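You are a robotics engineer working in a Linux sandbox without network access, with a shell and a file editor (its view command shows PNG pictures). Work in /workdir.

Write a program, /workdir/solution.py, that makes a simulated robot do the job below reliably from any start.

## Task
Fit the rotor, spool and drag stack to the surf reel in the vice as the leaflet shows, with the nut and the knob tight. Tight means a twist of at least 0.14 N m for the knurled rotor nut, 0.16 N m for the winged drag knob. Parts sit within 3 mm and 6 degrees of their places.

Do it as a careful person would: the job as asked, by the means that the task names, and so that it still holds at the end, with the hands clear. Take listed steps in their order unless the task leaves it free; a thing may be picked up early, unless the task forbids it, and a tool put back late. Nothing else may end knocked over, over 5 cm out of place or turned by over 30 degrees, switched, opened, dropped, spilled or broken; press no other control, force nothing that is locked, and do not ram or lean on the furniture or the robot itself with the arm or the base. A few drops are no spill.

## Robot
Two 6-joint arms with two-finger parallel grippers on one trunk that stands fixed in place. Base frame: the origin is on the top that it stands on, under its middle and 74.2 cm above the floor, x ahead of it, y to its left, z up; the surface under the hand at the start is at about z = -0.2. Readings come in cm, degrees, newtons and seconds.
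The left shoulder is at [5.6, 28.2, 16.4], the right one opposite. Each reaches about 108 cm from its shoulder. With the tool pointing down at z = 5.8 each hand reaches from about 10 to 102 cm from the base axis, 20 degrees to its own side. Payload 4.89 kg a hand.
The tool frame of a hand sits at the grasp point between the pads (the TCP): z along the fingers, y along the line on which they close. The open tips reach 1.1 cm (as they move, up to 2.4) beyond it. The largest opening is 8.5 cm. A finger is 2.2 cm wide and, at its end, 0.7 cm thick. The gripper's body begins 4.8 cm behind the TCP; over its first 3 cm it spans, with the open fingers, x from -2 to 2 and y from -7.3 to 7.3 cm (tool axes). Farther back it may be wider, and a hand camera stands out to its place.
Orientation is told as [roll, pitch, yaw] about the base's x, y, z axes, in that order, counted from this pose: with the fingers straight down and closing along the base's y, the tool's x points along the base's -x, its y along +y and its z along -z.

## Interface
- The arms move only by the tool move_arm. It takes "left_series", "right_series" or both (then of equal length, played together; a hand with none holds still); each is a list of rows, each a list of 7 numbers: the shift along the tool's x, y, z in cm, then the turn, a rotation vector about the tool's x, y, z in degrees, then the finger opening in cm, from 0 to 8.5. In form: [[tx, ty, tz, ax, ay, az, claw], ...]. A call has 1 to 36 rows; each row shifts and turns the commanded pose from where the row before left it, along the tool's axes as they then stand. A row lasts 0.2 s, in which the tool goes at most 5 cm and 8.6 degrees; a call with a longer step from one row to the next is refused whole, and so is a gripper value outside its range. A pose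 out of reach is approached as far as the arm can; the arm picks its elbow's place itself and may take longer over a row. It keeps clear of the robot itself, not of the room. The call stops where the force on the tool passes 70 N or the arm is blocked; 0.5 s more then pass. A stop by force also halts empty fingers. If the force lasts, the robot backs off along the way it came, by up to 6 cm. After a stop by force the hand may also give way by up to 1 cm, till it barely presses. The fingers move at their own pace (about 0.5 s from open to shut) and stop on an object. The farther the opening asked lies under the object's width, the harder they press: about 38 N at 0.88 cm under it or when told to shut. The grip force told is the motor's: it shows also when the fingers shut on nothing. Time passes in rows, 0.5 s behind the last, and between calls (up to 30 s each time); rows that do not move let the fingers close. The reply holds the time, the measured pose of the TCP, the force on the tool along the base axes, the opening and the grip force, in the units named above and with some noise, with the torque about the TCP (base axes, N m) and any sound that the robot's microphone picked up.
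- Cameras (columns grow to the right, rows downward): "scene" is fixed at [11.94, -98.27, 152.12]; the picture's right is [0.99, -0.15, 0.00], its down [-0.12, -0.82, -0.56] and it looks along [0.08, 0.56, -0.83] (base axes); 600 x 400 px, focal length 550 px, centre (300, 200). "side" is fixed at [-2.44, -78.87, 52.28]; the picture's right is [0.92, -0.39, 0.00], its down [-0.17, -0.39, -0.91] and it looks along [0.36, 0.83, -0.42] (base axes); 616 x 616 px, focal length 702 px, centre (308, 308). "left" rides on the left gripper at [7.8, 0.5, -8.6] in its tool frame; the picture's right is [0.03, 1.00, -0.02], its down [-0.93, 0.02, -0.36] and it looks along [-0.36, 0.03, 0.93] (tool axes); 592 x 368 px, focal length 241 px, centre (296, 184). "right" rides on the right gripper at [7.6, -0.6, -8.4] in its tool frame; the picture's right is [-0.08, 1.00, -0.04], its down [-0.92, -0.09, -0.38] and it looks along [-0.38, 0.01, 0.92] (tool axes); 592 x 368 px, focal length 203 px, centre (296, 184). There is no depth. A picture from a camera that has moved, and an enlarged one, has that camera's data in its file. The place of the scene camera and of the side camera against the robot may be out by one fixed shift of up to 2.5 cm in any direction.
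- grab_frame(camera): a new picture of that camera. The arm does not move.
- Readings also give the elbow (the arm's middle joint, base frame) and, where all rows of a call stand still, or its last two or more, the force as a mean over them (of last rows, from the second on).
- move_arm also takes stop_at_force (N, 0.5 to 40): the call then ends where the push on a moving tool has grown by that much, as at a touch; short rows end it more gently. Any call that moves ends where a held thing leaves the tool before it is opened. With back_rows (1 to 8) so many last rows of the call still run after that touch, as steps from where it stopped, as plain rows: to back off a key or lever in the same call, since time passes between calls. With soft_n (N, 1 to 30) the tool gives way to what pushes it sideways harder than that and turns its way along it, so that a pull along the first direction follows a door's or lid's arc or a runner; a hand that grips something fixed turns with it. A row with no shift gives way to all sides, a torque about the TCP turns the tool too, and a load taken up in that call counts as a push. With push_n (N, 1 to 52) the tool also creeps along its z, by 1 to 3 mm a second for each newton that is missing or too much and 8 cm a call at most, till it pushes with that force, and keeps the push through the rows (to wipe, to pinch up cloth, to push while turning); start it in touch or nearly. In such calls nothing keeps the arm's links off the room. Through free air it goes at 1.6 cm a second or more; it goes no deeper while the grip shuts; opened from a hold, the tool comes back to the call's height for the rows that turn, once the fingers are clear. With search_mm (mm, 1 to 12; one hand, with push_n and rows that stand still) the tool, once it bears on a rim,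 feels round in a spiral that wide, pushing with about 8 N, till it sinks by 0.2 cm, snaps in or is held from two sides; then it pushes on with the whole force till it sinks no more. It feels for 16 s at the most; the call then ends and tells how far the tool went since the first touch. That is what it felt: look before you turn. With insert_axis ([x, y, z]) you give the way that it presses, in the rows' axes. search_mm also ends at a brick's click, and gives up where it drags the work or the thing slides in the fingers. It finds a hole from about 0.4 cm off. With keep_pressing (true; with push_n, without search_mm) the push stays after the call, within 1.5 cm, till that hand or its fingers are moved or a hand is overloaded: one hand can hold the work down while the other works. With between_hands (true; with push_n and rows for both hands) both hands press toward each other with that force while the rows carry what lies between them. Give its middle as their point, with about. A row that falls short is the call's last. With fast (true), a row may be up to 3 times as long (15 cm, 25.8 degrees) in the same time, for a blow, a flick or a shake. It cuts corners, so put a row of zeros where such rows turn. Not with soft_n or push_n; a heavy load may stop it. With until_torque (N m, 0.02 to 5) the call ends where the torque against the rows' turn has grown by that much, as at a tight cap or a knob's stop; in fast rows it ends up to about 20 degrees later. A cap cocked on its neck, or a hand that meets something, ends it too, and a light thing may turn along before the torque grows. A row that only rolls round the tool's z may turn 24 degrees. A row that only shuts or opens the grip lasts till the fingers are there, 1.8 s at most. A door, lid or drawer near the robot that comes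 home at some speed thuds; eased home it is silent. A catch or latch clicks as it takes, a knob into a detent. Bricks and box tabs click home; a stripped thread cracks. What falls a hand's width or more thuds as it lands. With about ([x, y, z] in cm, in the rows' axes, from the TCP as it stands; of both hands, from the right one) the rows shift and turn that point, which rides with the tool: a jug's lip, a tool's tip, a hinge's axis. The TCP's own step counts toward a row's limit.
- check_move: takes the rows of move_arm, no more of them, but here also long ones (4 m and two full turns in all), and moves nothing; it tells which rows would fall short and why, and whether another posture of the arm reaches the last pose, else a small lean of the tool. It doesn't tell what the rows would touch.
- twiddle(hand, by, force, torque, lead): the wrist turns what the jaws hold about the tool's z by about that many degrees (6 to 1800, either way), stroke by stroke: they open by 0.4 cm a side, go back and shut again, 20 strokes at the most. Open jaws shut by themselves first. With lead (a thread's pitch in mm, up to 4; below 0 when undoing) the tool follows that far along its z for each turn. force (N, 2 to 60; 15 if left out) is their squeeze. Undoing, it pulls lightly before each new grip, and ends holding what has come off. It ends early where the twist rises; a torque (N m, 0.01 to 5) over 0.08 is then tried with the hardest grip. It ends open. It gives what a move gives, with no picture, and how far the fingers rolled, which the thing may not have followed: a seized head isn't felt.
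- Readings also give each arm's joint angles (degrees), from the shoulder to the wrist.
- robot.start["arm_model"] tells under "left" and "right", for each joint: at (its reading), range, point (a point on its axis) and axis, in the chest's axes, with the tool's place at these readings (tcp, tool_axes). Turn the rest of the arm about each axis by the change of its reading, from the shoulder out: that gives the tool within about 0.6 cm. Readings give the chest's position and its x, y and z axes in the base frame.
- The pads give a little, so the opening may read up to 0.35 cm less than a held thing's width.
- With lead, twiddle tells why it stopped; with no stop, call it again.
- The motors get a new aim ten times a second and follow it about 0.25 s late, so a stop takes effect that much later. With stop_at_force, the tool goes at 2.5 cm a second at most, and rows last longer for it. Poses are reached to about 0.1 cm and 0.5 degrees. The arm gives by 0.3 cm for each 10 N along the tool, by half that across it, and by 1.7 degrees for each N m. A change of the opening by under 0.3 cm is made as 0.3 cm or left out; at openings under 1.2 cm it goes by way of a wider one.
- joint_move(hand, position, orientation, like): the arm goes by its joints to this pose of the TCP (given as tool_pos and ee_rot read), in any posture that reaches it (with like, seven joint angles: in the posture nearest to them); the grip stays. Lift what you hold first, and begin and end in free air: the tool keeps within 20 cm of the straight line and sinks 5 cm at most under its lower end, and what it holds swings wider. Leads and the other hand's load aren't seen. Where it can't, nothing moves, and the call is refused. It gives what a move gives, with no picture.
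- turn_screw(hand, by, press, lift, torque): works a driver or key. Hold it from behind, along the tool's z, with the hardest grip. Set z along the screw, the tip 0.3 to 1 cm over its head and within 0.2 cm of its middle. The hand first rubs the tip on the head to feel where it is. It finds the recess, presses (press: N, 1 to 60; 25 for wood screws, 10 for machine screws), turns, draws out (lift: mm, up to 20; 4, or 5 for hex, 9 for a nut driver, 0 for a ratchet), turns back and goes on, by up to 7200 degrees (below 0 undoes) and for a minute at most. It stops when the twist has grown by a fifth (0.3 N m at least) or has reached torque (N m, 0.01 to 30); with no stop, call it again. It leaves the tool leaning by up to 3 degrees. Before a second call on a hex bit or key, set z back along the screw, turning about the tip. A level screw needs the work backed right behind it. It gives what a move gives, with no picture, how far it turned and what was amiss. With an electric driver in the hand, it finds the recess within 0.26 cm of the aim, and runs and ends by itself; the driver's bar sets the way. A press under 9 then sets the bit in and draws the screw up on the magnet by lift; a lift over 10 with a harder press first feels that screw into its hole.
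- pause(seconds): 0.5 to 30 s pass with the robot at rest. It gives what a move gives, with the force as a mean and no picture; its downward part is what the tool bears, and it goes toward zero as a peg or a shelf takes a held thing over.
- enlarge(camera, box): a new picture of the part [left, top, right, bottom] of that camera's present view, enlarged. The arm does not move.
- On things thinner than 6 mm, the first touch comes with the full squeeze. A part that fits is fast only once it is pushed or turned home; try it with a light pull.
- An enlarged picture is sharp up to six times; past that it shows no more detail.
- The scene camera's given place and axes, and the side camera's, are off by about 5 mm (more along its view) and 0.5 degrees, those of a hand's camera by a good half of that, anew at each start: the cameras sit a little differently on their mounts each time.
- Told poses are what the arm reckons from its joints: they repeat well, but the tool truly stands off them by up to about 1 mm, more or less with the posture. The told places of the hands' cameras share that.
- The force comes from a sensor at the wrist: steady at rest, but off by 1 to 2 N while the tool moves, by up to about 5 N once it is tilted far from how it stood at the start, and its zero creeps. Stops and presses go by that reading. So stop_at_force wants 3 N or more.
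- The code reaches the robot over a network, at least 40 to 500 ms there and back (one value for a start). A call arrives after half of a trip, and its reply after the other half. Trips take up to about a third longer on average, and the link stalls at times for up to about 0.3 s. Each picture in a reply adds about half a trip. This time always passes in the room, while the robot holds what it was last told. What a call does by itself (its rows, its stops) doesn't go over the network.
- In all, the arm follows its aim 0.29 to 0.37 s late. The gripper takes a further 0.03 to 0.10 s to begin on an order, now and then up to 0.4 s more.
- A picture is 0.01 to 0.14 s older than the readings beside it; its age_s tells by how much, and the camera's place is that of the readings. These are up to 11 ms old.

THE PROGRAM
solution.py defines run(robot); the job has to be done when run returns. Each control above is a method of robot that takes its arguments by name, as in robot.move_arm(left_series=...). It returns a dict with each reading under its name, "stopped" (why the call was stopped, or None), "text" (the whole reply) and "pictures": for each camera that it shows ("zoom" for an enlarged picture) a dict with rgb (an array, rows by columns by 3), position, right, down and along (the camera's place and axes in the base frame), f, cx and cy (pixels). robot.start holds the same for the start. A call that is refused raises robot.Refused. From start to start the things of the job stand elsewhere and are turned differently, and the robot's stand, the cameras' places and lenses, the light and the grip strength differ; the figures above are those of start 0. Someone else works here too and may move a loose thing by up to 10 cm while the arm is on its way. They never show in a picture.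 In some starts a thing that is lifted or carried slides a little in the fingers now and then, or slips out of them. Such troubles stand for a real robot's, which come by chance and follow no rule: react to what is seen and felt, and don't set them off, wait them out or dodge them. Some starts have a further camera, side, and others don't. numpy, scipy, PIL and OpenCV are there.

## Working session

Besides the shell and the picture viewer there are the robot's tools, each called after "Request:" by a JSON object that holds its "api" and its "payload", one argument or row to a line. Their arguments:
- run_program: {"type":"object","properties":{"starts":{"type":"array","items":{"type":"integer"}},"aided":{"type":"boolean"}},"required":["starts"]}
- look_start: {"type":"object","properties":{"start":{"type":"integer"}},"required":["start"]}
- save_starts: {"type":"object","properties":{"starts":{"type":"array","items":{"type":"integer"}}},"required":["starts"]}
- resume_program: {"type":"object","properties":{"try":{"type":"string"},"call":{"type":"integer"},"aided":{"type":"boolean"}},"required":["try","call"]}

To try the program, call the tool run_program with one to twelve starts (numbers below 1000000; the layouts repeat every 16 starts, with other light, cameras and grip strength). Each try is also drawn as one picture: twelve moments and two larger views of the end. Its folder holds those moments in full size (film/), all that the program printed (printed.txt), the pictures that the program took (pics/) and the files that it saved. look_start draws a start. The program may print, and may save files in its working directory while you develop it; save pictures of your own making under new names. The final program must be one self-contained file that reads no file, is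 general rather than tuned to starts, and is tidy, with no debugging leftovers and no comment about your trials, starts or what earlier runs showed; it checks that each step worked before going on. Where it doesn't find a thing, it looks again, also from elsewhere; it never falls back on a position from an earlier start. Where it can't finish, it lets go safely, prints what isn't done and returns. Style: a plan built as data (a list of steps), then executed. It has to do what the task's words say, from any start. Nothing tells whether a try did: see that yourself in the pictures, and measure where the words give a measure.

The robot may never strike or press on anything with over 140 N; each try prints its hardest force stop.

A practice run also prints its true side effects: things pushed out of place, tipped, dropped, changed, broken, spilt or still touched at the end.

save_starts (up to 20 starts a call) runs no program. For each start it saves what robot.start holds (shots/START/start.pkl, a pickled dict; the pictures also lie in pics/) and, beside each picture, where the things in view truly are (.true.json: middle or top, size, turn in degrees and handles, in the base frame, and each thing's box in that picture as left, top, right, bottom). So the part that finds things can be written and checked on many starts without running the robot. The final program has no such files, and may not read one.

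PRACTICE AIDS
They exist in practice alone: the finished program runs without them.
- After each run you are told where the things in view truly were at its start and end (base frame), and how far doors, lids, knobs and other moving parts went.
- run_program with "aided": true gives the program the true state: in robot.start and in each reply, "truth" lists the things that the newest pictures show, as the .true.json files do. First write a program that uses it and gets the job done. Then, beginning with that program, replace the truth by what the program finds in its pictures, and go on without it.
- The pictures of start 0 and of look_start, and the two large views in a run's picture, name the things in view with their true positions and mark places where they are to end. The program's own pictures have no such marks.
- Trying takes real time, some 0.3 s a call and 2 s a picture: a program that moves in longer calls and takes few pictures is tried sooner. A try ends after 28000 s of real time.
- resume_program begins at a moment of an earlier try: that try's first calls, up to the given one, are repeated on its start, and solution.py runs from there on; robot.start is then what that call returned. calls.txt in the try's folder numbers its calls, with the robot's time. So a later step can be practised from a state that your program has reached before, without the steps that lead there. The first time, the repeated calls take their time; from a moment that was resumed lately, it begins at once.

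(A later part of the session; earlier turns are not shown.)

```bash
cd /workdir && cat src/f_pilot.py src/e_arm.py
```

```text
# ---------------------------------------------------------------- finding ways

PARKED = np.array([0.0, -10, 40, -80, 0, 0])
CAMERA_POLE = np.concatenate([drum(5.8, 0, 8), block((-5, 7), (-2.6, 2.6), (8, 10.6), ball=0.6), balls((-8, 0, 12), 4.5),
                              rod((0, 0, 12), (-14.5, 0, 78), 2.5), rod((-14.5, 0, 78), (-14.5, 0, 110), 2.5)])


def crowding(gap):
    """How much a narrow gap counts against a pose."""
    return 20 * max(0.1 - gap, 0) + 3 * max(1.2 - gap, 0) ** 2 + 0.1 * max(2.5 - gap, 0)


def winding_way(linkage, start, goal, clear):
    """A way through a narrow place, by two trees of postures that grow at random until they can be joined; or None."""
    dice = np.random.default_rng(0)
    trees = [[start]], [[goal]]
    for side in 400 * [0, 1]:
        branch = trees[side][dice.integers(len(trees[side]), size=2).max()]
        tool = shift(dice.normal(Z * 3, 5)) @ linkage.tool(branch[-1]) @ turn(dice.normal(0, 12, 3))
        if (twig := linkage.posture(tool, spare=0)) is not None and clear(branch[-1], tuple(twig)):
            root = next(index for index, stop in enumerate(branch) if clear(stop, tuple(twig)))
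            trees[side].append([*branch[:root + 1], tuple(twig)])
            if clear(trees[1 - side][-1][-1], tuple(twig)):
                return trees[0][-1] + trees[1][-1][::-1]
    return None


class Pilot:
    """Moves the arms clear of the workplace. One arm works at a time; the other stands upright."""

    def __init__(self, robot, bench):
        readings = dict(robot.start)
        self.bench = bench
        self.arms = [Arm(robot, readings, side) for side in ("left", "right")]

    def other(self, arm):
        return self.arms[arm is self.arms[0]]

    def surroundings(self, arm, without=None):
        other = self.other(arm).linkage
        return np.concatenate([self.bench.obstacles(without), CAMERA_POLE, other.foot,
                               swollen(np.concatenate(other.shape(PARKED)), 1.5)])

    def gaps(self, arm, posture, boxes, obstacles):
        """The gaps round the arm in this posture; its links have to keep more distance than the hand.

        They are: hand to the low things on the bench, hand to obstacles, hand to its own arm,
        wrist to the arm's base, links to obstacles, and anything to the walls.
        """
        if posture is None:
            return np.full(6, -np.inf)
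        tool = arm.linkage.tool(posture)
        upper, fore, wrist = arm.linkage.shape(posture)
        base, links = np.concatenate([upper, arm.linkage.foot]), np.concatenate([upper, fore, wrist])
        own = np.concatenate([base, fore])
        outermost = np.concatenate([links, balls(carry(tool, corners_of(boxes)), 0)])
        to_walls = self.bench.walls[:, 2] - outermost[:, :2] @ self.bench.walls[:, :2].T - outermost[:, 3:]
        heights = outermost[:, 2] - outermost[:, 3] - self.bench.height - LOW_THINGS
        return np.array([heights.min(), *(gaps_to_boxes(boxes, tool, shape).min(initial=AMPLE) for shape in (obstacles, own)),
                         gap_between(swollen(wrist, 3.3), base),
                         min(gap_between(swollen(links, 1), obstacles), heights[:len(links)].min()),
                         to_walls.min(initial=AMPLE) - 1])

    def room(self, arm, tool, boxes, obstacles, low=False):
        """The least gap round the arm with its tool at this pose. A hand that works low down is let near the bench."""
        return self.gaps(arm, arm.linkage.posture(tool), boxes, obstacles)[int(low):].min()

    def way(self, arm, goal):
        """Postures that lead to the goal, as directly as the room allows."""
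        obstacles, boxes, start, goal = self.surroundings(arm), arm.boxes(), tuple(arm.posture), tuple(goal)
        ends = [(end, np.maximum(self.gaps(arm, end, boxes, obstacles), least) - 0.3)
                for end, least in ((start, -np.inf), (goal, 0))]

        def roomy(posture, margin):
            """A gap that is narrow at an end may stay so, except that the hand has to get away from things."""
            allowed = np.min([gaps + (np.arange(6) < 2) * 0.15 * length([posture, end]) for end, gaps in ends], axis=0)
            return np.all(self.gaps(arm, posture, boxes, obstacles) >= np.minimum(allowed, margin))

        def detours(posture, far):
            tool = arm.linkage.tool(posture)
            steps = [Z * 0, Z * 7, -7 * tool[:3, 2], Z * 15, -15 * tool[:3, 2], Z * 26]
            steps += [Z * rise + 0.7 * rise * level(side) for rise in far for side in range(0, 360, 60)]
            return [tuple(p) for step in steps if (p := arm.linkage.posture(shift(step) @ tool, spare=0)) is not None]

        def length(stops):
            return norm(np.diff([place(arm.linkage.tool(stop)) for stop in stops], axis=0)).sum()

        @cache
        def clear(a, b, margin=ROOMY / 3):
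            count = int(max(length([a, b]) / 2.5, np.abs(np.subtract(a, b)).max() / 8) * ROOMY / margin) + 2
            return all(roomy(posture, margin) for posture in np.linspace(a, b, count)[1:])

        for margin, far in ((ROOMY, ()), (ROOMY, (10, 18)), (ROOMY / 2, (10, 18))):
            ways = [(start, a, b, goal) for a in detours(start, far) for b in detours(goal, far)]
            for stops in sorted(ways, key=length):
                if all(clear(*stops[first:first + 2], margin) for first in (0, 2, 1)):
                    return np.array(stops)
        if not (stops := roomy(goal, 0) and winding_way(arm.linkage, start, goal, clear)):
            raise Trouble(f"the {arm.side} arm has no clear way")
        arm.wary += 1
        return np.array(stops)

    def swing(self, arm, goal):
        poses = []
        for a, b in itertools.pairwise(self.way(arm, goal)):
            if np.abs(a - b).max() > 0.05:
                steps = [inverse(p) @ q for p, q in itertools.pairwise(map(arm.linkage.tool, np.linspace(a, b, 21)))]
                count = int(20 * max(max(norm(place(step)) / 4.3, norm(rotvec_of(step)) / 7.6) for step in steps)) + 1
                poses += [arm.linkage.tool(p) for p in [*np.linspace(a, b, count + 1)[1:], b]]
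        if poses:
            arm.follow(poses[:-1])

    def park(self, arm):
        if np.abs(arm.posture - PARKED).max() > 3:
            self.swing(arm, PARKED)

    def travel(self, arm, tool, opening=None):
        """Takes the hand to this pose. It gets this opening on the way, or at the end if it starts from a narrow place."""
        goal = arm.linkage.posture(tool)
        if goal is None:
            raise Trouble(f"a pose is out of the {arm.side} arm's reach")
        self.park(self.other(arm))
        self.arm = arm
        if opening and self.gaps(arm, arm.posture, hand_boxes(opening), self.surroundings(arm))[1:3].min() > 1:
            arm.claw = opening
        self.swing(arm, goal)
        if opening and arm.claw != opening:
            arm.grip(opening)

    def can_stand(self, arm, tool, boxes=hand_boxes(WIDE_OPEN)):
        return self.room(arm, tool, boxes, self.surroundings(arm)) >= ROOMY

    def standoff(self, arm, tool, way, least):
        """The nearest pose along this way, at least so far off, with as much room as there is before anything bars it."""
        obstacles = self.surroundings(arm)
        poses = [shift(way * distance) @ tool for distance in np.arange(least, least + 16, 1.5)]
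        gaps = np.array([self.gaps(arm, arm.linkage.posture(pose), arm.boxes(), obstacles) for pose in poses])
        barred = np.any(gaps < np.minimum(np.maximum.accumulate(gaps) - 0.3, 0.5), axis=1)
        gaps = gaps[np.cumsum(barred) == 0]
        return poses[np.argmin(np.sum(np.minimum(gaps - ROOMY, 0) ** 2 - 50 * np.minimum(gaps, 0), axis=1))]

    def look_down(self, x, y, arms):
        """A wide and a closer picture from straight above this spot, by the first of the arms that gets there."""
        for arm in arms:
            tool = frame(Y, X, -Z, np.array([x, y, 48.0])) @ inverse(arm.mount)
            if self.can_stand(arm, tool):
                with contextlib.suppress(Trouble):
                    self.travel(arm, tool, WIDE_OPEN)
                    return [arm.look(), arm.look(np.r_[arm.lens.size / 4, arm.lens.size * 3 / 4])]
        return []

    def viewpoint(self, arm, target, radius, sights, shunned):
        """A handy pose with a free view of the target, well aside from these sights and if possible from the shunned ones."""
        obstacles = np.concatenate([self.surroundings(arm, target), arm.linkage.foot])
        offsets = obstacles[:, :3] - target
        yaw = heading(target - arm.linkage.shoulder) - np.clip(arm.posture[5], -90, 90)
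        choices = []
        for slant, azimuth in itertools.product((17, 30, 45), range(0, 360, 30)):
            sight = carry(turn(Z * azimuth) @ turn(Y * slant), -Z)
            if any(angle_between(sight, other) < 28 for other in sights):
                continue
            beside = (norm(np.cross(offsets, sight)) - obstacles[:, 3])[offsets @ sight < -1]
            hidden = np.clip(1 - np.min(beside, initial=99) / (radius + 0.4), 0, 2)
            hidden += 0.5 * any(angle_between(sight, other) < 28 for other in shunned)
            for distance, spin in itertools.product((19, 27), (0, 70, -70)):
                upright = hand_down([0, 0, 0], yaw + spin)
                aim = carry(upright, Z * distance - place(arm.mount))
                tool = shift(target) @ swivel(aim, sight) @ upright @ shift(-Z * distance)
                effort = angle_between(aim, sight) + 0.1 * abs(spin) + 0.5 * norm(place(tool) - place(arm.tool))
                choices.append((effort + slant + 2 * distance + 150 * hidden, tool))
        return next((tool for _, tool in sorted(choices, key=lambda c: c[0]) if self.can_stand(arm, tool)), None)

    def close_up(self, arm, target, radius, earlier, shunned=()):
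        """One more enlarged picture of the target, from another side than the earlier ones."""
        tool = self.viewpoint(arm, target, radius, [target - place(picture.pose) for picture in earlier], shunned)
        if tool is None:
            raise Trouble(f"the {arm.side} hand has no view of a spot")
        self.travel(arm, tool, WIDE_OPEN)
        picture = arm.look_at(target, 1.15 * radius + 1.3)
        picture.mask(self.surroundings(arm, target), target)
        return picture

    def close_ups(self, arm, target, radius, shunned=()):
        first = self.close_up(arm, target, radius, [], shunned)
        return [first, self.close_up(arm, target, radius, [first], shunned)]


# ---------------------------------------------------------------- the arms

class Linkage:
    """An arm's kinematics in its elbow-up posture.

    A posture is (swing, shoulder, elbow, pitch of the wrist, side lean of the tool, roll of the tool).
    """

    def __init__(self, start, side):
        model = start["arm_model"][side]
        points = np.array(model["point"])
        self.shoulder = start["chest position"] + points[0] @ np.array(start["chest axes"])
        self.inward = -np.sign(self.shoulder[1])
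        self.offset = abs((points[5] - points[0]) @ model["axis"][1])
        self.upper = norm(np.cross(points[3] - points[1], model["axis"][1]))
        self.fore = norm(points[4] - points[3])
        self.wrist = abs((points[6] - points[5]) @ model["axis"][5])
        self.hand = abs((model["tcp"] - points[5]) @ model["axis"][6])
        self.elbow_limit, self.roll_limit = model["range"][3][1], model["range"][6][1]

    def _axes(self, swing):
        return level(swing), level(swing + 90)

    def posture(self, tool, spare=2):
        """The posture for a tool pose, or None if the arm cannot take it with room to spare."""
        centre = place(tool) - self.hand * tool[:3, 2] - self.shoulder
        if norm(centre[:2]) < self.offset + 1 + spare / 2:
            return None
        swing = heading(centre) - self.inward * np.degrees(np.arcsin(self.offset / norm(centre[:2])))
        ahead, left = self._axes(swing)
        link = unit(np.cross(tool[:3, 2], left))
        out, up = (centre - self.wrist * link) @ np.c_[ahead, Z]
        cosine = (out ** 2 + up ** 2 - self.upper ** 2 - self.fore ** 2) / (2 * self.upper * self.fore)
        elbow = np.arccos(np.clip(cosine, -1, 1))
        if not 5 * spare < np.degrees(elbow) < self.elbow_limit - spare:
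            return None
        shoulder = np.arctan2(out, up) - np.arctan2(self.fore * np.sin(elbow), self.upper + self.fore * np.cos(elbow))
        pitch = np.arctan2(-link[2], link @ ahead)
        roll = np.arctan2(tool[:3, 1] @ link, -tool[:3, 0] @ link)
        lean = np.arcsin(tool[:3, 2] @ left)
        if abs(np.degrees(roll)) > self.roll_limit - 2 * spare or abs(np.degrees(lean)) > 78 - 2 * spare:
            return None
        return np.r_[swing, np.degrees([shoulder, elbow, pitch, lean, roll])]

    def joints(self, posture):
        """The places of elbow and wrist in the arm's plane, the step to the upper arm's plane, and the tool."""
        ahead, left = self._axes(posture[0])
        shoulder, fore = np.radians([posture[1], posture[1] + posture[2]])
        elbow = self.shoulder + self.upper * (np.sin(shoulder) * ahead + np.cos(shoulder) * Z)
        wrist = elbow + self.fore * (np.sin(fore) * ahead + np.cos(fore) * Z)
        step = self.inward * self.offset * left
        tool = (shift(wrist + step) @ turn(Z * posture[0]) @ turn(Y * posture[3]) @ shift(X * self.wrist)
                @ turn(X * posture[4]) @ hand_down(-Z * self.hand, -posture[5]))
        return elbow, wrist, step, tool

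    def tool(self, posture):
        return self.joints(posture)[3]

    def shape(self, posture):
        """The arm as balls: shoulder and upper arm, forearm, wrist."""
        elbow, wrist, step, tool = self.joints(posture)
        centre, along = carry(tool, -Z * self.hand), tool[:3, 2]
        lid = 1.47 * step + 4.9 * level(np.arange(0, 360, 45)) @ [level(posture[0]), Z, Z]
        upper = [rod(self.shoulder, self.shoulder + 1.1 * step, 6.6), rod(self.shoulder + step, elbow + step, 5.8)]
        fore = [rod(elbow + 1.1 * step, elbow, 6.4), balls(elbow + lid, 1.5), rod(elbow, wrist, 4.8)]
        end = [rod(wrist - 0.1 * step, wrist + step, 4.6), rod(wrist + step, centre, 4.6),
               rod(centre - 2 * along, centre + 8 * along, 4.3)]
        return [np.concatenate(group) for group in (upper, fore, end)]

    @cached_property
    def foot(self):
        ground = self.shoulder * [1, 1, 0]
        return np.concatenate([rod(ground + Z * 3, self.shoulder + Z, 7),
                               moved(shift(ground), block((-9.5, 9.5), (-9.5, 9.5), (-0.6, 0.6), ball=0.6))])


class Arm:
    """One arm with its gripper and camera. All moves are reckoned from the measured pose."""

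    def __init__(self, robot, readings, side):
        self.robot, self.readings, self.side = robot, readings, side
        self.linkage = Linkage(robot.start, side)
        self.camera = Camera()
        self.claw = WIDE_OPEN
        self.load = None   # the part in the fingers and its pose in the tool's frame
        self.wary = 0      # for how many more moves it feels its way, after it has run into something
        self.lens = Picture(robot.start["pictures"][side], self.camera, self.tool, self.opening)

    @property
    def tool(self):
        pose = shift(self.readings[self.side + "_tool_pos"])
        pose[:3, :3] = Rotation.from_euler("xyz", self.readings[self.side + "_ee_rot"], degrees=True).as_matrix()
        return pose @ hand_down([0, 0, 0])

    @property
    def posture(self):
        posture = self.linkage.posture(self.tool, spare=-1)
        if posture is None:
            raise Trouble(f"the {self.side} arm is in a posture from which no way is known")
        return posture

    @property
    def mount(self):
        """The camera's pose in the tool's frame."""
        return inverse(self.lens.tool) @ self.lens.pose

    @property
    def opening(self):
        return self.readings[self.side + "_grip_width"]

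    @property
    def squeeze(self):
        return self.readings[self.side + "_grasp_force"]

    @property
    def force(self):
        return np.array(self.readings[self.side + "_force"])

    @property
    def moment(self):
        return np.array(self.readings[self.side + "_moment"])

    def boxes(self):
        """Boxes round the hand and what it holds."""
        if self.load is None:
            return hand_boxes(max(self.opening, self.claw))
        part, held = self.load
        return np.concatenate([hand_boxes(self.opening), [bounds_of(moved(held, part.body))]])

    def call(self, control, **arguments):
        try:
            reply = getattr(self.robot, control)(**arguments)
        except self.robot.Refused as refusal:
            raise Trouble(f"{control} was refused: {refusal}") from refusal
        self.readings.update(reply)
        return reply

    def rows(self, poses):
        steps = [inverse(a) @ b for a, b in itertools.pairwise([self.tool, *poses])]
        return [[*map(float, place(step)), *map(float, rotvec_of(step)), float(self.claw)] for step in steps]

    def play(self, poses, **options):
        """Moves through the poses, one a row. Returns why the move was stopped, or None."""
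        rows = self.rows(poses)
        for first in range(0, len(rows), 36):
            stopped = self.call("move_arm", **{self.side + "_series": rows[first:first + 36]}, **options)["stopped"]
            if stopped and "left the tool" in stopped:
                self.load = None
                raise Lost("a part slipped out of the fingers")
            if stopped:
                return stopped
        return None

    def line(self, goal, pace, spin=7.0):
        """Poses on the straight way to the goal, at most a pace apart."""
        start = self.tool
        way, twist = place(goal) - place(start), rotvec_of(inverse(start) @ goal)
        count = int(max(1, np.ceil(norm(way) / pace), np.ceil(norm(twist) / spin)))
        return [shift(way * t) @ start @ turn(twist * t) for t in np.arange(1, count + 1) / count]

    def roll(self, degrees):
        """Poses on a turn about the tool's own axis."""
        return [self.tool @ turn(Z * part) for part in np.linspace(0, degrees, int(abs(degrees) / 21) + 2)[1:]]

    def follow(self, poses):
        """Moves through free air, comes to rest and checks that the hand has arrived."""
        stopped = self.play([*poses, poses[-1]], **({"stop_at_force": 15} if self.wary else {}))
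        self.wary = 10 if stopped else max(self.wary - 1, 0)
        miss = inverse(self.tool) @ poses[-1]
        if stopped or norm(place(miss)) > 0.8 or norm(rotvec_of(miss)) > 3:
            raise Trouble(f"the {self.side} hand did not get there: {stopped or 'it fell short'}")

    def glide(self, goal, pace=3.0):
        self.follow(self.line(goal, pace))

    def settle(self, goal):
        """Takes out the small error that a longer move leaves."""
        for _ in range(3):
            miss = inverse(self.tool) @ goal
            if norm(place(miss)) < 0.025 and norm(rotvec_of(miss)) < 0.25:
                return
            self.glide(goal, 1.5)

    def feel(self, goal, force, pace=0.15):
        """Moves slowly towards the goal. Tells whether it met this force on the way."""
        return self.play(self.line(goal, pace), stop_at_force=force) is not None

    def bear(self, poses, force, **options):
        """Moves through the poses while pushing straight down with this force."""
        return self.play(poses, push_n=force, insert_axis=(-self.tool[2, :3]).tolist(), **options)

    def grip(self, opening):
        self.claw = float(np.clip(opening, 0, WIDE_OPEN))
        self.play([self.tool] * 2)

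    def release(self, opening):
        self.load = None
        self.grip(opening)

    def rest(self, seconds=0.5):
        self.call("pause", seconds=seconds)

    def look(self, box=None):
        if box is None:
            raw = self.call("grab_frame", camera=self.side)["pictures"][self.side]
        else:
            raw = self.call("enlarge", camera=self.side, box=[int(round(v)) for v in box])["pictures"]["zoom"]
        return Picture(raw, self.camera, self.tool, self.opening)

    def look_at(self, point, radius):
        """An enlarged picture of the ball with this radius round the point."""
        as_at_start = carry(self.lens.tool @ inverse(self.tool), point)
        distance = norm(as_at_start - place(self.lens.pose))
        size = self.lens.size
        half = size * np.clip(radius * self.lens.f / distance / size[1], 1 / 12, 1 / 2)
        middle = np.clip(self.lens.project(as_at_start), half, size - half)
        return self.look([*(middle - half), *(middle + half)])
```

```bash
cd /workdir && sed -n 1,340p src/g_job.py
```

```text
# ---------------------------------------------------------------- the work

ATTEMPTS = 14        # how often a part is gone for
HOPELESS = 30.0      # the cost at which a grasp is not worth trying
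FINGER_PLAY = 1.0    # by how much the fingers open wider than a part
DEEPEST = -6.95      # how far down the shaft the fingertips get before the palm meets its tip
TILTS = (-40, -32, -20, -10, 0, 10, 20, 30, 40, 50, 58)
LAYING_TILTS = (-47, 66)
SURVEY_ROUNDS = (((36, 26), (36, 8), (18, 8), (18, 26)), ((27, 17), (44, 12), (27, 0)))   # ahead, to the arm's own side
GAUGE_VIEWS = ((-90, 14, 8), (-90, -22, 7), (-30, 0, 7), (30, 0, 15), (90, -22, 7), (90, 14, 8))   # yaw, tilt, distance


@dataclass
class Find:
    merit: float
    part: Part
    pose: np.ndarray
    pictures: list


@dataclass
class Grasp:
    cost: float
    arm: Arm
    grip: Grip
    local: np.ndarray   # the tool's pose in the part's frame
    opening: float
    swing: float = None   # for a part that has to be laid down again: by how much the hand then tilts back


def righting_swing(part, local, tilt):
    """The change of the hand's tilt that brings a toppled part nearer to upright, or 0 if there is none."""
    swing = -np.sign(tilt) * part.swing
    gain = tilt_of(part.stance) - tilt_of(local @ turn(Y * swing) @ inverse(local) @ part.stance)
    return swing if gain > 80 and LAYING_TILTS[0] <= tilt + swing <= LAYING_TILTS[1] else 0


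class Job:
    """The skills from which the steps of the plan are made."""

    def __init__(self, robot, parts):
        self.bench = Bench(parts)
        self.pilot = Pilot(robot, self.bench)
        self.tips = {}                          # the reel's frame as each arm has measured it
        self.yaws = dict.fromkeys(parts, 0.0)   # how each fitted part is turned against the reel

    # -------- looking round

    def survey(self):
        for spots in SURVEY_ROUNDS:
            for arm, (x, y) in itertools.product(self.pilot.arms, spots):
                self.bench.pictures += self.pilot.look_down(x, -y * arm.linkage.inward, [arm])
            if self.bench.pictures and self.bench.find_reel():
                self.bench.map_surroundings()
                return
        raise Trouble("the reel is not to be seen")

    def gauge(self, arm):
        """Measures the shaft from several sides, and with it how the camera truly sits on the hand."""
        tip, views = place(self.bench.reel), []
        for yaw, tilt, distance in GAUGE_VIEWS:
            tool = hand_down(tip, heading(tip - arm.linkage.shoulder) + yaw) @ turn(Y * tilt) @ shift(-Z * distance)
            if self.pilot.can_stand(arm, tool):
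                self.pilot.travel(arm, tool)
                views.append(arm.look_at(tip - Z * 5, 4.6))
        if len(views) >= 4 and (tip := arm.camera.calibrate(views, tip)) is not None:
            self.tips[arm] = shift(tip)
        self.trace("gauge", SHAFT, self.tips.get(arm), views, x=np.r_[place(arm.camera.correction), rotvec_of(arm.camera.correction)], good=float(arm in self.tips))

    def measure_reel(self):
        for arm in 2 * self.pilot.arms[::-1]:
            if arm not in self.tips:
                self.gauge(arm)
            if arm in self.tips:
                self.bench.reel[:3, 3] = place(self.tips[arm])
        if not self.tips:
            raise Trouble("the shaft could not be measured")
        self.bench.fix_reel(place(self.bench.reel))
        for tip in self.tips.values():
            tip[:3, :3] = self.bench.reel[:3, :3]

    def bother(self, arm, spot):
        """How unhandy it is for an arm to work at this spot."""
        return abs(norm((spot[:2] - arm.linkage.shoulder[:2])) - 45) / 40 + 0.25 * (arm is not self.pilot.arm)

    def arms_for(self, spot):
        return sorted(self.tips, key=lambda arm: self.bother(arm, spot))

    def overlooks(self):
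        return carry(self.bench.reel, grid([-14, 2, 16], [-28, -9, 9, 28], [0]).reshape(-1, 3))[:, :2]

    def look_down(self, spot, arms=None):
        pictures = self.pilot.look_down(*spot[:2], arms or self.arms_for(spot))
        for picture in pictures:
            self.bench.note(picture)
        return pictures

    def look_for_changes(self, part, before):
        """Takes a picture of the survey again. Whatever is new in it may be the part."""
        for after in self.look_down(place(before.pose), [arm for arm in self.pilot.arms if arm.camera is before.camera])[1:]:
            self.bench.add_sightings(part, novelties(before, after, self.bench.height + BOARD))
            self.trace("changes", None, None, [after], n=novelties(before, after, self.bench.height + BOARD).round(1).tolist())

    def peer_at(self, spot):
        """Looks from the side at a place that the reel hides from above."""
        for arm in self.arms_for(spot):
            with contextlib.suppress(Trouble):
                self.bench.note(self.pilot.close_up(arm, spot, 3, []).levelled(spot, 7))
                return

    def take_stock(self):
        """Picks out the parts in the pictures, and looks at what is least well seen while any is missing."""
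        bench = self.bench
        for picture in bench.pictures:
            bench.note(picture)
        spots = list(self.overlooks())
        while spots and not bench.all_sighted():
            distances = cdist(spots, [place(picture.pose)[:2] for picture in bench.pictures]).min(1)
            if distances.max() < 14:
                break
            bench.pictures += self.look_down(spots.pop(distances.argmax()))
        bench.map_surroundings()

    # -------- finding a part

    def recognise(self, part, spot, pictures):
        """The part as the pictures show it near this spot, or None."""
        pose, support = hunt(part, spot, 1.2, pictures)
        if support < 0.75:
            pose, support = max((pose, support), hunt(part, spot, 3.2, pictures), key=lambda fit: fit[1])
        colour = np.mean([likeness(part, pose, picture) for picture in pictures])
        if part.on_its_side:
            pose = min((pose @ part.stance @ turn(Z * roll) @ inverse(part.stance) for roll in range(360)), key=tilt_of)
        self.trace("inspect", part, pose, pictures, support=support, colour=colour, foot=pose[2, 3] - self.bench.height, stance=tilt_of(part.stance))
        rests = -0.4 < pose[2, 3] - self.bench.height < 2.2 and tilt_of(pose) < 50
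        if not rests or support < 0.6 + 0.08 * part.toppled or support * colour < part.recognised_at:
            return None
        if part.radius * np.radians(tilt_of(pose)) < 0.2:
            pose = shift(part.middle(pose) - Z * part.height / 2) @ turn(Z * heading(pose[:3, 0]))
            pose[2, 3] = min(pose[2, 3], self.bench.height + 2 * BOARD)
        return Find(support * colour ** 0.3 - tilt_of(pose) / 500, part, pose, pictures)

    def inspect(self, arms, guises, spot, shunned=()):
        """Looks closely at a spot, with the first of the arms that can. Returns the best find of a part's guises, or None."""
        for arm in arms:
            with contextlib.suppress(Trouble):
                pictures = self.pilot.close_ups(arm, spot + Z * guises[0].height / 2, guises[0].radius, shunned)
                finds = [self.recognise(part, spot, pictures) for part in guises]
                return max(filter(None, finds), key=lambda find: find.merit, default=None)
        return None

    def inspect_again(self, arms, guises, found):
        """Takes a better look at a find. A part on its side is viewed from its ends, which tell which way round it lies."""
        broadside = [(found.pose @ turn(X * slant))[:3, :3] @ -Z for slant in range(-45, 46, 15) if found.part.on_its_side]
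        return self.inspect(arms, guises, place(found.pose), broadside)

    def spots_to_try(self, part, last_seen):
        """Where the part may be: first by the pictures at hand, then by new ones, the nearest to its last place first."""
        yield from self.bench.leads(part, 0.45)[:4]
        for before in sorted(self.bench.pictures[1::2], key=lambda picture: norm(place(picture.pose) - last_seen)):
            self.look_for_changes(part, before)
            yield from self.bench.leads(part, 0.4)[:2]
        for spot in sorted(self.overlooks(), key=lambda spot: norm(spot - last_seen[:2])):
            self.look_down(spot)
            yield from self.bench.leads(part, 0.4)[:2]
        for spot in carry(self.bench.reel, grid([-3, 1, 5], [-3, 3], [-SHAFT_HEIGHT]).reshape(-1, 3)):
            self.peer_at(spot)
            yield from [lead for lead in self.bench.leads(part, 0.2) if norm(lead - spot) < 7][:1]
        yield from self.bench.leads(part, 0.15)[:6]

    def find(self, part, guises, last_seen):
        """The part in one of its guises, or None."""
        tried = []
        for spot in self.spots_to_try(part, last_seen):
            self.bench.forget(spot, 1.6, [part])
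            if sum(norm(spot - other) < 1.6 for other in tried) < 2:
                tried.append(spot)
                found = self.inspect(self.arms_for(spot), guises, spot)
                if found and (found.part.toppled or norm((place(found.pose) - spot)[:2]) > 1.2):
                    found = self.inspect_again(self.arms_for(spot), guises, found)
                if found:
                    return found
        return None

    # -------- taking it

    def clutter(self, part, pose, pictures):
        """Low things next to the part on which a fingertip might land: edges that stand up, or what covers the bench."""
        chart = Chart(place(pose) - part.radius - 2, place(pose) + part.radius + 2, 0.04)
        top = self.bench.ground_under(part, pose) + BOARD
        found = np.ones(chart.shape, bool)
        for picture in pictures:
            flat = picture.from_above(cv2.GaussianBlur(picture.colours, (0, 0), 1), chart, top - 0.1)
            sharp = norm(cv2.Laplacian(cv2.GaussianBlur(np.log(flat + 20), (0, 0), 1), -1)) > 0.025
            sharp, bare = ndimage.binary_dilation(sharp, iterations=2), is_bare(cv2.blur(flat, (5, 5)))
            brink = np.all([ndimage.binary_dilation(ndimage.binary_erosion(side, iterations=12, border_value=1), iterations=26)
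                            for side in (bare, ~bare)], axis=0)
            found &= ndimage.binary_erosion(picture.from_above(picture.unhidden, chart, top), iterations=8)
            found &= sharp | ~bare if top < self.bench.height + BOARD + 0.5 else sharp & ~brink
        places = chart.places(4 * np.argwhere(found[::4, ::4]))
        places = places[norm(places - part.middle(pose)[:2]) > part.radius + 0.4]
        return balls(np.c_[places, np.full(len(places), top)], 0)

    def grasps(self, arm, part, pose, failed):
        """All ways to lay hold of the part, rated without regard to what is round it."""
        floor = self.bench.ground_under(part, pose) + 0.15 - pose[2, 3]
        for grip in part.grips + part.dabs:
            plays = [0] if isinstance(grip, Dab) else [FINGER_PLAY, FINGER_PLAY / 2]
            for yaw, tilt, play in itertools.product(grip.yaws, TILTS, plays):
                if (local := grip.tool(yaw, tilt, floor)) is not None:
                    changes = [inverse(old) @ pose @ local for old in failed]
                    repeats = sum(min(abs(change[1, 1]), change[2, 2]) > 0.85 and norm(place(change)) < 3 for change in changes)
                    effort = norm(rotvec_of(inverse(arm.tool) @ pose @ local)) / 1500
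                    cost = grip.demerit + 0.6 * (FINGER_PLAY - play) + effort + 3 * repeats
                    grasp = Grasp(cost + max(tilt / 45, -tilt / 15), arm, grip, local, grip.width + play)
                    upward = (inverse(local) @ part.stance)[:3, 2]
                    if not part.toppled or (upward[0] > 0 and upward[2] < 0.05 and play):
                        yield grasp
                    if part.toppled:
                        swing = righting_swing(part, local, tilt) if play else 0
                        yield replace(grasp, cost=cost + 3 if swing else grasp.cost + 5, swing=swing)

    def best_grasp(self, arm, step, part, pose, clutter, failed):
        obstacles, ground = self.pilot.surroundings(arm, place(pose)), self.bench.ground_under(part, pose)
        best = Grasp(HOPELESS, arm, None, None, 0)
        for grasp in sorted(self.grasps(arm, part, pose, failed), key=lambda grasp: grasp.cost):
            if grasp.cost >= best.cost:
                break
            tool = pose @ grasp.local
            stations = [tool @ shift(-Z * 8)]
            if step.yaw is not None:
                stations += [self.on_shaft(arm, height, step.yaw) @ grasp.local for height in (3, step.seat)]
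            if any(arm.linkage.posture(station, spare=5) is None for station in stations):
                continue
            swept = hand_boxes(grasp.opening)
            swept[:, 2, 0] -= 8
            lowest = carry(tool, corners_of(swept))[..., 2].min(1) - ground
            room = min(self.pilot.room(arm, tool, swept, obstacles, low=True), lowest[4:].min(),
                       self.pilot.room(arm, stations[0], hand_boxes(grasp.opening), obstacles, low=True))
            in_the_way = np.sum(np.clip(1 - gaps_to_boxes(swept[:2], tool, clutter) / 0.6, 0, 1))
            grasp.cost += crowding(room) + min(in_the_way / 25, 1.5) + 10 * max(0.05 - lowest[:2].min(), 0)
            if part.toppled and grasp.swing is None:
                grasp.cost += 2 * self.sidelong_way(arm, step, inverse(part.stance) @ grasp.local, grasp.opening)[0]
            best = min(best, grasp, key=lambda grasp: grasp.cost)
        return best

    def choose_grasp(self, step, found, failed):
        """The best grasp of either arm. If it is the other arm's, that one takes its own look at the part if it can."""
        part, pose = found.part, found.pose
        clutter = self.clutter(part, pose, found.pictures)
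        grasp = min((self.best_grasp(arm, step, part, pose, clutter, failed) for arm in self.tips),
                    key=lambda grasp: grasp.cost + self.bother(grasp.arm, place(pose)))
        if grasp.arm is not self.pilot.arm and (again := self.inspect_again([grasp.arm], [part], found)):
            pose = again.pose
            grasp = self.best_grasp(grasp.arm, step, part, pose, clutter, failed)
        if grasp.cost >= HOPELESS:
            raise Trouble(f"neither hand can get at the {part.name}")
        self.trace("grasp", part, pose, found.pictures, cost=grasp.cost, side=grasp.arm.side, tilt=angle_between(-Z, grasp.local[:3, 2]), swing=grasp.swing, kind=type(grasp.grip).__name__, _clutter=clutter, _local=grasp.local)
        return grasp, pose

    def back_out(self, arm):
        arm.glide(self.pilot.standoff(arm, arm.tool, -arm.tool[:3, 2], 3), 2)

    def approach(self, part, pose, grasp):
        """Brings the fingers slowly into place, with a last look at the part on the way."""
        arm, tool = grasp.arm, pose @ grasp.local
        hover = tool @ shift(-Z * (part.height - grasp.grip.low + 0.9))
        self.pilot.travel(arm, self.pilot.standoff(arm, hover, -tool[:3, 2], 5), grasp.opening)
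        try:
            if arm.feel(hover, TOUCH, 0.45):
                raise Trouble(f"the hand met something on its way to the {part.name}")
            arm.settle(hover)
            picture = arm.look_at(part.middle(pose), 1.15 * part.radius + 0.8)
            picture.mask(self.pilot.surroundings(arm, place(pose)), part.middle(pose))
            _, support = refine(part, pose, [picture], near(pose, [0.04] * 3 + [0.5] * 3, pose))
            self.trace("hover", part, pose, [picture], support=support)
            if support < 0.3 and picture.shows(picture.project(carry(pose @ part.stance, part.edges[0].points))).mean() > 0.2:
                raise Lost(f"the {part.name} has been moved")
            arm.feel(tool, TOUCH, 0.3)
            if norm(place(arm.tool) - place(tool)) > 0.25:
                raise Trouble(f"the fingers met something beside the {part.name}")
        except Trouble:
            self.back_out(arm)
            raise

    def bear_down(self, arm, force):
        arm.feel(shift(-Z * 0.8) @ arm.tool, TOUCH, 0.1)
        arm.bear([arm.tool] * 6, force)

    def take(self, part, pose, grasp):
        arm, grip = grasp.arm, grasp.grip
        if isinstance(grip, Pinch):
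            self.bear_down(arm, 10)
            arm.claw = grip.width - 0.28
            arm.bear([arm.tool] * 3, 10)
        else:
            arm.grip(0)
        self.trace("gripped", part, pose, [], w=arm.opening, F=arm.force)
        if abs(arm.opening - grip.width) > 0.35 or arm.squeeze < 3:
            arm.grip(max(arm.opening + 0.4, grasp.opening))
            self.back_out(arm)
            raise Trouble(f"the fingers did not shut squarely on the {part.name}")
        arm.load = part, inverse(arm.tool) @ pose
        self.bench.forget(part.middle(pose), part.radius + 0.7)

    def lift(self, arm, pose):
        on_a_peg = pose[2, 3] > self.bench.height + 1.6 * BOARD
        arm.glide(shift((1.2 if on_a_peg else 0.4) * pose[:3, 2]) @ arm.tool, 0.4)
        self.back_out(arm)

    def drag_clear(self, arm, part, pose):
        """Drags the part under the fingertips to where there is more room round it. Returns that spot."""
        obstacles = self.pilot.surroundings(arm, place(pose))
        column = moved(shift(place(pose)), rod(Z * 0.5, Z * 10, 0.5))

        def demerit(way):
            steps = [shift(way * share) for share in (0.25, 0.5, 0.75, 1)]
            scraping = min(min(gap_between(moved(step @ pose, part.body), obstacles),
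                               self.pilot.room(arm, step @ arm.tool, arm.boxes(), obstacles, low=True)) for step in steps)
            elbow_room = gap_between(swollen(moved(steps[-1], column), part.radius), obstacles)
            return 10 * max(0.3 - scraping, 0) - elbow_room + 2 * self.bench.covered(place(pose) + way, part.radius)

        way, start = min(4 * level(np.arange(0, 360, 15)), key=demerit), place(arm.tool)
        self.bear_down(arm, 4)
        arm.bear(arm.line(shift(way) @ arm.tool, 0.3), 4, stop_at_force=10)
        self.trace("dragged", part, None, [], way=way, went=place(arm.tool) - start, F=arm.force)
        spot = place(pose) + place(arm.tool) - start
        self.back_out(arm)
        return spot

    def check_load(self, arm):
        """Sees how the part lies in the fingers now. Returns how far it is off from where it was thought to be."""
        part, held = arm.load
        if min(abs(arm.opening - grip.width) for grip in part.grips) > 0.5:
            raise Lost(f"the {part.name} slipped out of the fingers")
        pose = arm.tool @ held
        picture = arm.look_at(part.middle(pose), 1.15 * part.radius + 0.9)
        pinch = arm.tool @ shift(Z * (finger_reach(arm.opening) - 0.5))
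        now, support = refine(part, pose, [picture], near(pose, [0.03, 0.02, 0.02, 1, 1, 1], pinch))
        self.trace("held", part, now, [picture], support=support, colour=likeness(part, now, picture), d=place(inverse(arm.tool) @ now) - place(held), r=rotvec_of(inverse(arm.tool) @ now @ inverse(held)), _expected=pose)
```

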